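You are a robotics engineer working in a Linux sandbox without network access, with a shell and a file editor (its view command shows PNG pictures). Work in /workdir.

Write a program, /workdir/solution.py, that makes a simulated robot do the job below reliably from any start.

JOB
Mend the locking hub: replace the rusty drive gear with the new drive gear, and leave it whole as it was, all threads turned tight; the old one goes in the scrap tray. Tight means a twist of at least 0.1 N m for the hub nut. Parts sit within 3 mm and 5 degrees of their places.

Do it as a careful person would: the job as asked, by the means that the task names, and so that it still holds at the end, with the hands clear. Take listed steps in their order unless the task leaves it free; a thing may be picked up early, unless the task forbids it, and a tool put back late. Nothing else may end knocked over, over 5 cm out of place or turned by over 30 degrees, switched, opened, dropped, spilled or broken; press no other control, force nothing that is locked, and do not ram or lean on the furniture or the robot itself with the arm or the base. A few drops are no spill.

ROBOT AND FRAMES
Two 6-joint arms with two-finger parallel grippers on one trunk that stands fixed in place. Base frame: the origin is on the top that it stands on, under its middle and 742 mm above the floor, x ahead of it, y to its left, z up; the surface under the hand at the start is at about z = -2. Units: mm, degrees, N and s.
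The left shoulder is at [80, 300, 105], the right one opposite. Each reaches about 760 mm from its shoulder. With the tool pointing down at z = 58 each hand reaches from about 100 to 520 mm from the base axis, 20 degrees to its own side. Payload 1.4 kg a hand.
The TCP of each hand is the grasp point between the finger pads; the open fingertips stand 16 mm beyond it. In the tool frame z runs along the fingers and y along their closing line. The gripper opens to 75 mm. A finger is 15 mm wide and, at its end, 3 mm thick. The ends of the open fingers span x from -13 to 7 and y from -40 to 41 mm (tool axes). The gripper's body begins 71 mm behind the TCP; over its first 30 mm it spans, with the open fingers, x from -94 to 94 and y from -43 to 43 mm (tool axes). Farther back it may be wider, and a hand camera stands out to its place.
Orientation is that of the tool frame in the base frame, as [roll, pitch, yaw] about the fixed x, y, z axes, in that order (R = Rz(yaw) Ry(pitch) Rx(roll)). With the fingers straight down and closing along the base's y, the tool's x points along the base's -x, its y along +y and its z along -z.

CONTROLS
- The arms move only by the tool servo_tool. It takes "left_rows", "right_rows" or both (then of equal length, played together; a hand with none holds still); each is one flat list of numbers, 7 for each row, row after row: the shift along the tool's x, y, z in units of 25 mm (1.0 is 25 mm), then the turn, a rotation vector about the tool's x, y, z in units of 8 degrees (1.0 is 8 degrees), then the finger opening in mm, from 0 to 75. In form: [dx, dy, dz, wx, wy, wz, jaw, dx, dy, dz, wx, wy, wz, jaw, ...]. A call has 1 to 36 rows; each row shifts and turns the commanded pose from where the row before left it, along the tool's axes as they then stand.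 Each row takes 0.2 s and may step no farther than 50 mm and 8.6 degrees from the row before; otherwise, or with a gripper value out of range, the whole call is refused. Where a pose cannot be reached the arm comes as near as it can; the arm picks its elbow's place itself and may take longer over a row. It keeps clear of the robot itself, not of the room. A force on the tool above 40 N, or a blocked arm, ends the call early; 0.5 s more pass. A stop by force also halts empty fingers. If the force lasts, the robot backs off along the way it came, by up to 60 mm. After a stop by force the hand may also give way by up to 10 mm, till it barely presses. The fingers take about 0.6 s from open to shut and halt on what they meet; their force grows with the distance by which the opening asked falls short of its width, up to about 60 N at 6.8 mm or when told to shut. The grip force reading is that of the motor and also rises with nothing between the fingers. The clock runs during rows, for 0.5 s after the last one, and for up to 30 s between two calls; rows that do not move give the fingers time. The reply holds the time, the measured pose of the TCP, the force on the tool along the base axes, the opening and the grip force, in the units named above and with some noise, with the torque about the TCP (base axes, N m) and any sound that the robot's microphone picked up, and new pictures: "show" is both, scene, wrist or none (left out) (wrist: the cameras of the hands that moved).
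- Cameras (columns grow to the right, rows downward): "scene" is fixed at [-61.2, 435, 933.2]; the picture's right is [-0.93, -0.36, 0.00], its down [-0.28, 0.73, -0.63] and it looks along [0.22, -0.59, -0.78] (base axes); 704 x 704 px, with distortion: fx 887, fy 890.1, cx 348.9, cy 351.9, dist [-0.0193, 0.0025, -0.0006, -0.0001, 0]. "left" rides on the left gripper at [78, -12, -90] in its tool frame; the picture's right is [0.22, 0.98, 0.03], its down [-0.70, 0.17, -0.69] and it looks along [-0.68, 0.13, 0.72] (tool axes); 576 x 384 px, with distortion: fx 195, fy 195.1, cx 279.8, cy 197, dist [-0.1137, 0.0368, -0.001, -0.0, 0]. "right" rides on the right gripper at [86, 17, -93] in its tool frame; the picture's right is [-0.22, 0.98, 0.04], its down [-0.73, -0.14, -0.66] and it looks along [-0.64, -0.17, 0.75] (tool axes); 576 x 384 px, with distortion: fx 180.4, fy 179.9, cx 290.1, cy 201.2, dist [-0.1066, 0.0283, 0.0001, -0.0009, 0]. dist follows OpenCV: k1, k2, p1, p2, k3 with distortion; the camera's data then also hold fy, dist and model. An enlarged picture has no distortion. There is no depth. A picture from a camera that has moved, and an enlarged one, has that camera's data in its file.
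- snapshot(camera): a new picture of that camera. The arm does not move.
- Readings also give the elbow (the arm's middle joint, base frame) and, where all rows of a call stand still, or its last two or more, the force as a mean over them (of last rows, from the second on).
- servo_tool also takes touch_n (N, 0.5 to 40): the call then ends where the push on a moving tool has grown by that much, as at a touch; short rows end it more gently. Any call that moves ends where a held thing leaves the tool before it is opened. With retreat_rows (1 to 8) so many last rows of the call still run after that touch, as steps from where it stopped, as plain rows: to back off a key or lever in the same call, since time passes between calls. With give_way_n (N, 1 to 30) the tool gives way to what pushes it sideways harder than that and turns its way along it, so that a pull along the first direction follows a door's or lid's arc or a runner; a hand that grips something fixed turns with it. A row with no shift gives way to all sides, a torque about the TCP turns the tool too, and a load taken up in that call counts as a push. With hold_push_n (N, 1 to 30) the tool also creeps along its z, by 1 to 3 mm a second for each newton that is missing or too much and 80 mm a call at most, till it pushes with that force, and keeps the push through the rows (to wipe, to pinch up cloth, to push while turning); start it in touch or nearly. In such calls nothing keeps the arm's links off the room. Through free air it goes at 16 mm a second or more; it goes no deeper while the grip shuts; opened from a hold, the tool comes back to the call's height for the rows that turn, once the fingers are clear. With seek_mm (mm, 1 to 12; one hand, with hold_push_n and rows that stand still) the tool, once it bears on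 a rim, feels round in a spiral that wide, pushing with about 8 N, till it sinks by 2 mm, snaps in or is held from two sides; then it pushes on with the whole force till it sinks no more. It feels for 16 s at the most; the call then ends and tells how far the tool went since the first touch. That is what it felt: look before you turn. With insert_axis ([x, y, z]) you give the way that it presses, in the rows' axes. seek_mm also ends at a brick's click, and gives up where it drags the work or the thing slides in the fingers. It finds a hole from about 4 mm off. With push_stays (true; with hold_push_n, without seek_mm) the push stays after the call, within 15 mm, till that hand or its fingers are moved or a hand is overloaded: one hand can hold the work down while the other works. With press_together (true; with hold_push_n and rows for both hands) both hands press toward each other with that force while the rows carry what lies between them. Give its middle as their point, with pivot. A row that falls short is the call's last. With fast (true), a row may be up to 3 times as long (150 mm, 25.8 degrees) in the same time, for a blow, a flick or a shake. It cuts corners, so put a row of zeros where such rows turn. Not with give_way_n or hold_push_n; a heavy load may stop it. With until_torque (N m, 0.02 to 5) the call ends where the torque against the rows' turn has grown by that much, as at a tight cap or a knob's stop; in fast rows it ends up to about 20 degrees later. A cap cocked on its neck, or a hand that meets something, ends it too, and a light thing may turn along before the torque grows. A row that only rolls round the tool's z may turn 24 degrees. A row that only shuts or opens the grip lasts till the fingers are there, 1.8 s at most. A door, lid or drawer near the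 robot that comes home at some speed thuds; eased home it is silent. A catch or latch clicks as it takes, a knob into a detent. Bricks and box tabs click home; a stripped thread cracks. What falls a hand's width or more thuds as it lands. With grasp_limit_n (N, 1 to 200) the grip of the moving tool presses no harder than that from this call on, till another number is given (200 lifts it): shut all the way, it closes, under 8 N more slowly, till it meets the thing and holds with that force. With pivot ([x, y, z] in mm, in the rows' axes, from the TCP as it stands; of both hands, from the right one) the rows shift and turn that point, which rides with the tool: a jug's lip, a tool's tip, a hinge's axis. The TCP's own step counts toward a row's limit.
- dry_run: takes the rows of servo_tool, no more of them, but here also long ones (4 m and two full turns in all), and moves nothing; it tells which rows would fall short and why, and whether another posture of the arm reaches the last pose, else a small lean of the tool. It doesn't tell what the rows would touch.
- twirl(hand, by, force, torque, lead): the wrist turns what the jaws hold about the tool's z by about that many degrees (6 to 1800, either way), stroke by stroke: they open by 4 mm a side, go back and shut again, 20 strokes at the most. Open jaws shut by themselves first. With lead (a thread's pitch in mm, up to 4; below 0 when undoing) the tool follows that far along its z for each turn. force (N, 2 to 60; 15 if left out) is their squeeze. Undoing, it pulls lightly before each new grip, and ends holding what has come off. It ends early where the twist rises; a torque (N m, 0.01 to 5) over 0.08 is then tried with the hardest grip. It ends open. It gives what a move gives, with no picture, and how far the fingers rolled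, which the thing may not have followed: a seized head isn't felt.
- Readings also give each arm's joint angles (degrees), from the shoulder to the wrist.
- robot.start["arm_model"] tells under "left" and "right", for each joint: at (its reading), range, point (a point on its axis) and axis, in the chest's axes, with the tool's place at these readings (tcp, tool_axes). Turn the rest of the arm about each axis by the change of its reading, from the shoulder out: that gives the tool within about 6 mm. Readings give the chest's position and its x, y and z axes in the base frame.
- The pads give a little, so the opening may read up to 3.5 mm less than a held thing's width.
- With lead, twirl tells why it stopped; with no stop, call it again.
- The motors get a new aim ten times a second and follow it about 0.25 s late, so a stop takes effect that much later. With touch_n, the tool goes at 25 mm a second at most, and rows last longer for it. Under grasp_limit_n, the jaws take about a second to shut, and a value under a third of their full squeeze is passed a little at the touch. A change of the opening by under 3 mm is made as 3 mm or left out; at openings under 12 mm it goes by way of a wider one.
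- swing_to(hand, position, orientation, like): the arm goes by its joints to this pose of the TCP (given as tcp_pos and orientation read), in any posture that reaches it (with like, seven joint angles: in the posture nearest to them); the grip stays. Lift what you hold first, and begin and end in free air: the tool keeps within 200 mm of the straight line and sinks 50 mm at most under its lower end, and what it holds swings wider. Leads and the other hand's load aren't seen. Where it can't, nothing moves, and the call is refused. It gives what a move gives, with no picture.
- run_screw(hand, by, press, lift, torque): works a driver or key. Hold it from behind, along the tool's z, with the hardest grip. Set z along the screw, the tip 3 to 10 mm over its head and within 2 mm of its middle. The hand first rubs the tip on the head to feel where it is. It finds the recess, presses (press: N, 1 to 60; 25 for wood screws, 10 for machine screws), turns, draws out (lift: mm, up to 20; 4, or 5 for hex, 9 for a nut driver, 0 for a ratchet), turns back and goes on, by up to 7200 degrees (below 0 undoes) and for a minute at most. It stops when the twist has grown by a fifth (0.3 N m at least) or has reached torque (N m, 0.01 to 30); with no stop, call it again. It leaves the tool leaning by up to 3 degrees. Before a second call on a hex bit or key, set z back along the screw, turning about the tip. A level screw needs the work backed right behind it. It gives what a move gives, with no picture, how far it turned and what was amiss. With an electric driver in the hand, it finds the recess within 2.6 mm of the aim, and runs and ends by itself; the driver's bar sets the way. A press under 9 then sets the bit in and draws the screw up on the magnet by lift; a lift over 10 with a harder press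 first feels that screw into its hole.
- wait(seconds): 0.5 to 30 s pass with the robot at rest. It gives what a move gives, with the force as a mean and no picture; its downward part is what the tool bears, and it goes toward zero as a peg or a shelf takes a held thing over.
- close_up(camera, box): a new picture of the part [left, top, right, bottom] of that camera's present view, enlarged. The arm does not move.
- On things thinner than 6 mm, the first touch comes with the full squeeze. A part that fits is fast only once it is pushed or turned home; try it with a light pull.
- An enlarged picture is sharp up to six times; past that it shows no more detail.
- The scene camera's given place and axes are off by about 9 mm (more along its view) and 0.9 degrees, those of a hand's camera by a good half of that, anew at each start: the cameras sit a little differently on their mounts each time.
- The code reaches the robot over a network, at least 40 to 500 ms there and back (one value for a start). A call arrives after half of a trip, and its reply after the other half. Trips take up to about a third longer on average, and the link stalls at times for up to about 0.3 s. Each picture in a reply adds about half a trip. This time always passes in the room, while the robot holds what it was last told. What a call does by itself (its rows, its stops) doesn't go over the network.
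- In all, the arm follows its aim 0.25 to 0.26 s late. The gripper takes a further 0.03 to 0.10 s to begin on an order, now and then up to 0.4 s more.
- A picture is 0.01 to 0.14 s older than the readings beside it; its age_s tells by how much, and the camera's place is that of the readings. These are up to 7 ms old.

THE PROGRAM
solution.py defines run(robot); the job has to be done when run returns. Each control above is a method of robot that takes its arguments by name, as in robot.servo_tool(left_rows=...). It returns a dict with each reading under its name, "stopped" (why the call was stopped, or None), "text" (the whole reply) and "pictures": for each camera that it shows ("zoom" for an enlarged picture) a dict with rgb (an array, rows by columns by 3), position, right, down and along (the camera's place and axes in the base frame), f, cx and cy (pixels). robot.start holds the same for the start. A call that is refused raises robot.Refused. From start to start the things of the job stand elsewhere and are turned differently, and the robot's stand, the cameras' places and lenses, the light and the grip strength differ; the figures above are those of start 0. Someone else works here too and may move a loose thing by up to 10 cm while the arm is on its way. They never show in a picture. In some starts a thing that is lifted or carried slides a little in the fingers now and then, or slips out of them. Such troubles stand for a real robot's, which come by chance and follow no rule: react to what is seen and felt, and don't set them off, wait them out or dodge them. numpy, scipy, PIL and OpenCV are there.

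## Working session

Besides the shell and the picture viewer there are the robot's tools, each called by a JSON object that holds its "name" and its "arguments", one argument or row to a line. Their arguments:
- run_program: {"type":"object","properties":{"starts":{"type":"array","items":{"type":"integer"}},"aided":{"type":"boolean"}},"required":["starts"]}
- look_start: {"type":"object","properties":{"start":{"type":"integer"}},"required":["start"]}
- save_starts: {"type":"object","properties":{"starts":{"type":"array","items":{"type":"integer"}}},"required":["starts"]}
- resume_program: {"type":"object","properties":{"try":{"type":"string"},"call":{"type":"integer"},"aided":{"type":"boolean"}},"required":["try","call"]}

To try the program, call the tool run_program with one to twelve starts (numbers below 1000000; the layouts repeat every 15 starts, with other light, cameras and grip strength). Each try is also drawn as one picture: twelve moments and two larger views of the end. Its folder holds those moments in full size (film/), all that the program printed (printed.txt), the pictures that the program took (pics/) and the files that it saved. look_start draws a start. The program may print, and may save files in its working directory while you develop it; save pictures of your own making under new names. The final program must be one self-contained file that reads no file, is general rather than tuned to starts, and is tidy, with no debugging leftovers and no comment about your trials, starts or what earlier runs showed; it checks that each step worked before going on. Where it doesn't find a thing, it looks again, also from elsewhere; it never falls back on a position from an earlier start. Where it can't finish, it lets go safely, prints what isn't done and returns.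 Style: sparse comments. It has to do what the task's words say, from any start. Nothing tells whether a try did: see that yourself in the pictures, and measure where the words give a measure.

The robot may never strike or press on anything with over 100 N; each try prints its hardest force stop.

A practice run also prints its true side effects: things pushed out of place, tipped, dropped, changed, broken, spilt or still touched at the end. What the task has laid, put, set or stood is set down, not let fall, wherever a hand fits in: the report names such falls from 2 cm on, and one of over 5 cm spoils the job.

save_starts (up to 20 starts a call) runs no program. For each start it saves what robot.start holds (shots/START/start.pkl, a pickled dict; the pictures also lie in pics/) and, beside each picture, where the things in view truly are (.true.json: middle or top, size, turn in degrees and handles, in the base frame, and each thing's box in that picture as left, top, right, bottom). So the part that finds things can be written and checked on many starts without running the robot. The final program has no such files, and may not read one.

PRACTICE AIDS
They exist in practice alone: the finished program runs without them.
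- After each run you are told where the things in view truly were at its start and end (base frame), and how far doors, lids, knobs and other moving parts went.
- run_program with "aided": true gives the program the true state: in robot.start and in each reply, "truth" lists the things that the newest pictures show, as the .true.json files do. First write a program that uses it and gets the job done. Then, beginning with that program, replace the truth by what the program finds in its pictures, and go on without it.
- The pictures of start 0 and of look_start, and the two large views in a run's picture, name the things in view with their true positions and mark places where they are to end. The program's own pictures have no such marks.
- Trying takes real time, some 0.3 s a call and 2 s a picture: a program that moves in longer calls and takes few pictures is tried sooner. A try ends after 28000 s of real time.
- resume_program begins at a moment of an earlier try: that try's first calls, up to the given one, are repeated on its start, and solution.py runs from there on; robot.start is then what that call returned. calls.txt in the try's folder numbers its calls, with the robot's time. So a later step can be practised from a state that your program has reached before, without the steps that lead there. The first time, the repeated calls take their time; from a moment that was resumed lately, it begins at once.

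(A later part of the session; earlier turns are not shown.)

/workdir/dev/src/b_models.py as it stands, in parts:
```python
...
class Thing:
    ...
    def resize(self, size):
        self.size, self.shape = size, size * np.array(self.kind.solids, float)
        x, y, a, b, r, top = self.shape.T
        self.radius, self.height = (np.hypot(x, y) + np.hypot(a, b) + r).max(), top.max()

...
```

View /workdir/dev/t.png

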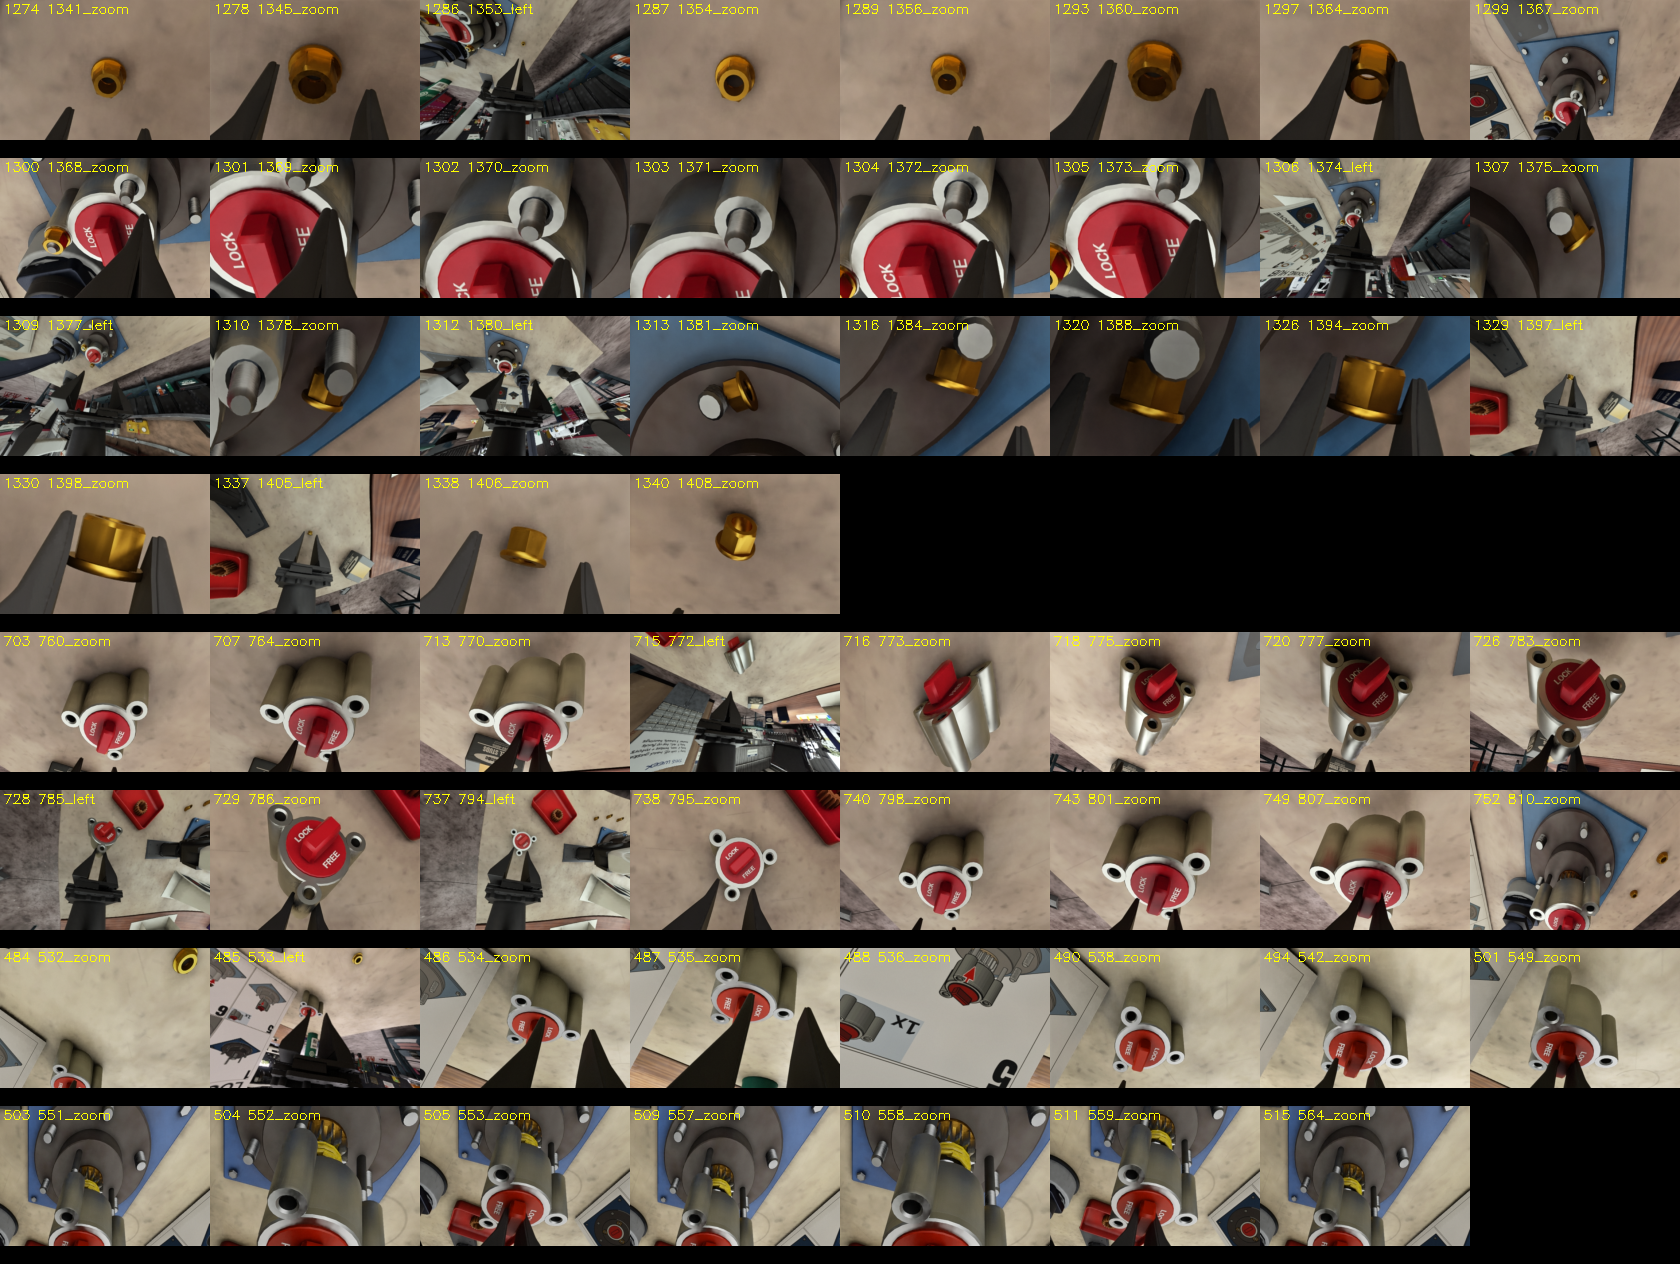

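```bash
cd /workdir/dev; cat > v2.py <<'E'
import glob,cv2,os,numpy as np
W=210; rows=[]
for s,a,b in ((6010,402,425),(6011,365,385),(6012,439,458),(6013,400,420),(6014,380,410),(6021,589,608),(6023,503,540)):
    P=sorted(glob.glob(f'../runs/058_start{s}/pics/*.png'),key=lambda p:int(os.path.basename(p).split('_')[0]))
    P=[p for p in P if a<=int(os.path.basename(p).split('_')[0])<=b]; P=P[-8:] if s==6023 else P[:8]; ims=[]
    for p in P:
        i=cv2.imread(p); k=min(W/i.shape[1],W*.75/i.shape[0]); i=cv2.resize(i,None,fx=k,fy=k,interpolation=cv2.INTER_AREA); o=np.zeros((159,W,3),np.uint8); o[:i.shape[0],:i.shape[1]]=i
        cv2.putText(o,f'{s} '+os.path.basename(p)[:-4],(3,13),0,.45,(0,255,255),1); ims.append(o)
    rows.append(np.hstack(ims+[o*0]*(8-len(ims))))
cv2.imwrite('t.png',np.vstack(rows))
E
python3 v2.py; ./cl 058_start6023 455 505 | sed -E 's/:[0-9]+//g'
```

```text
l 456l 458n 460l 462 463 464 465 466 467 468 469 470l 472l 474 475l 477 478 479 480 481 482 483nl 486l 488 489l 491 
492 493 494l 496lll 500 501 502lll
```

View /workdir/dev/t.png

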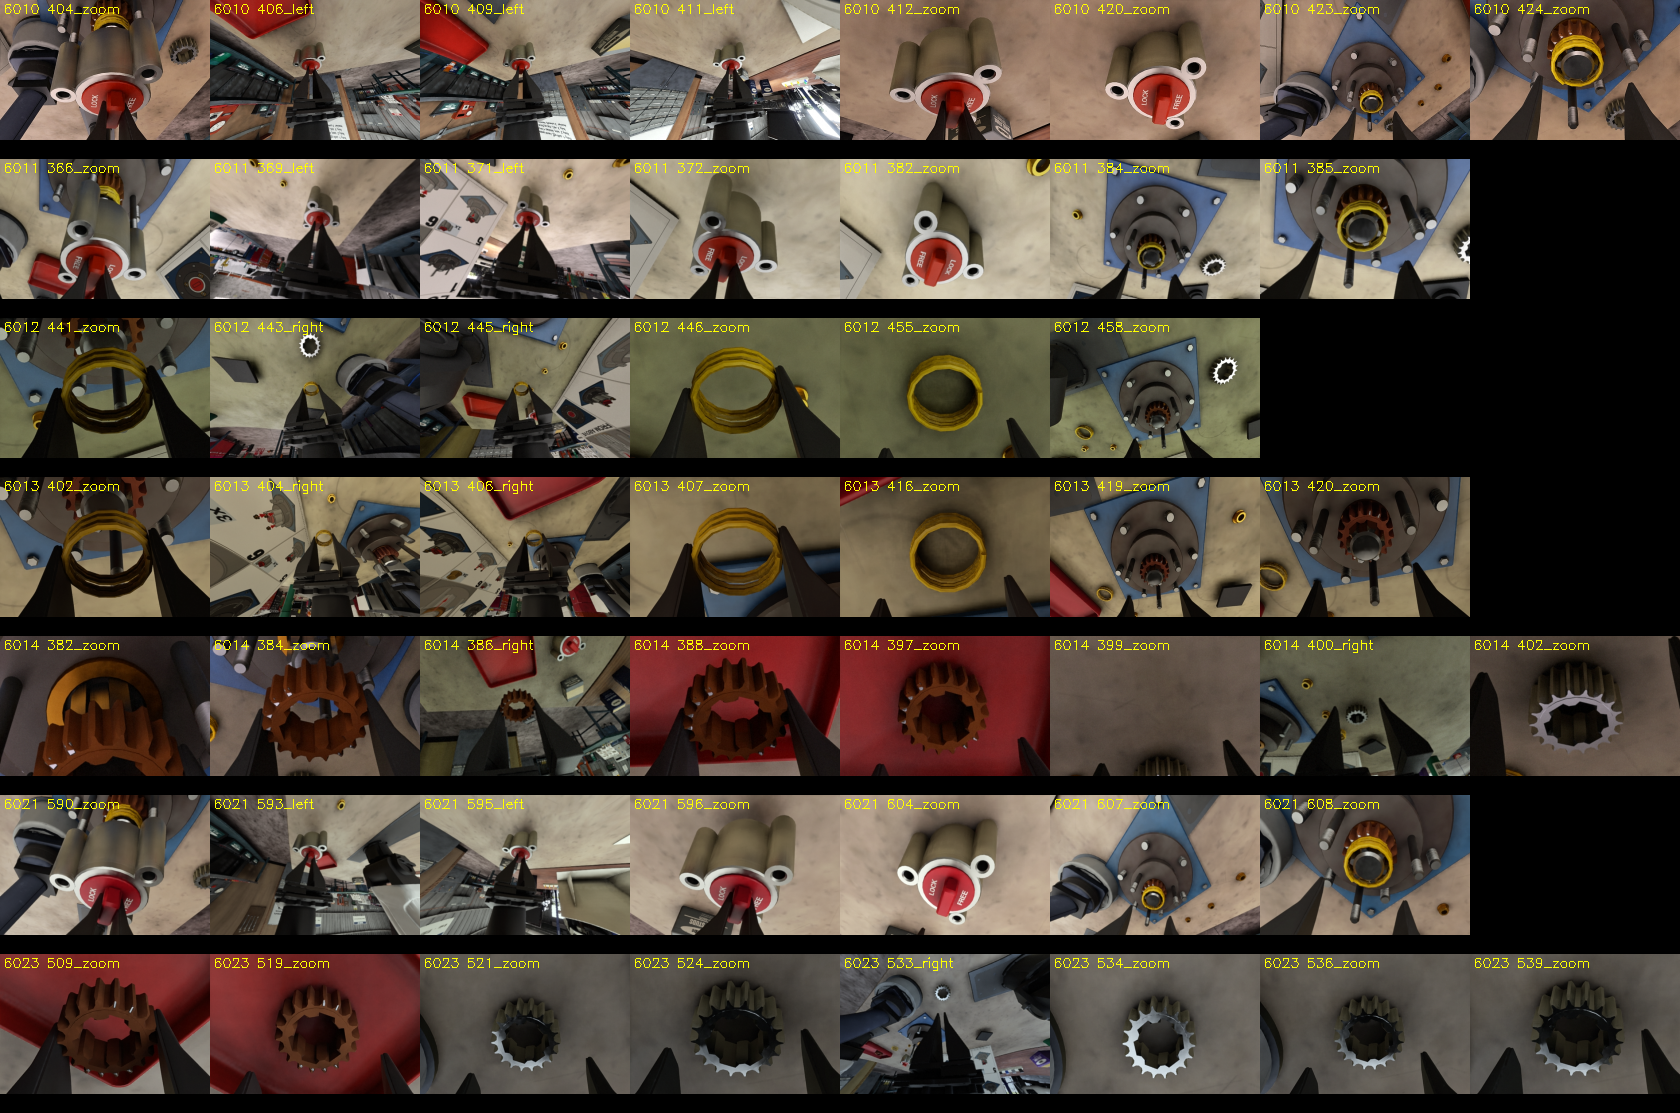

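```bash
cd /workdir; cmp solution.py runs/058_start6019/solution.py && echo "same as tested"; python3 -m py_compile solution.py && echo compiles; grep -nE '^(import|from) ' solution.py; grep -nE 'print\(' solution.py; echo "-- leftovers:"; grep -niE 'truth|pickle|traceback|\bopen\(|imwrite|imread|np\.load|^\s+(log|keep)\(|debug|todo|trial|layout|earlier run' solution.py; echo "-- comments:"; grep -nE '^\s*#' solution.py | grep -v -- '----'; python3 - <<'E'
import ast,re
s=open('solution.py').read()
print('unused:',[n.name for n in ast.walk(ast.parse(s)) if isinstance(n,(ast.FunctionDef,ast.ClassDef)) and not n.name.startswith('__') and len(re.findall(r'\b'+n.name+r'\b',s))<2])
E
rm -rf __pycache__
```

```text
same as tested
compiles
7:from collections import namedtuple
8:from itertools import chain, product
10:import cv2
11:import numpy as np
12:from numpy.linalg import inv, norm
13:from scipy.optimize import least_squares
14:from scipy.spatial.transform import Rotation
1919:                print(f"Nut {self.nuts.index(nut) + 1} is tight at {twist:.2f} N m.")
1995:            print(f"Stopped: {trouble}. Not done:", "; ".join(name for name, _ in steps[i:]))
1997:    print("The hub is mended and the rusty gear is in the scrap tray.")
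-- leftovers:
-- comments:
303:# An edge sample is a point, its tangent, a weight and the tone on its inner (left) side.
399:# Sizes of the hub and its parts at scale 1. Each frame has its origin under the thing's middle.
544:# A solid is (x, y, half length, half width, rounding, top). grips gives the width for each heading of
545:# the hand and high the fingertips' height there; waist is where a tumbled thing is taken, wall a ring's
546:# thickness, and entry the height in the hub at which the fit begins.
718:    # Expected size of the joints' offsets, of their sag and of the mounting's shift and turn.
720:    # How far each joint trails its aim.
916:# The robot's own mast and shoulders, with the room that it keeps round them, as solids with their yaw added.
952:    # Postures to pass through: distance from the shoulder, height and lean.
954:    # Anything unknown is taken to rise steeply from its near side, in terraces at these depths.
unused: []
```

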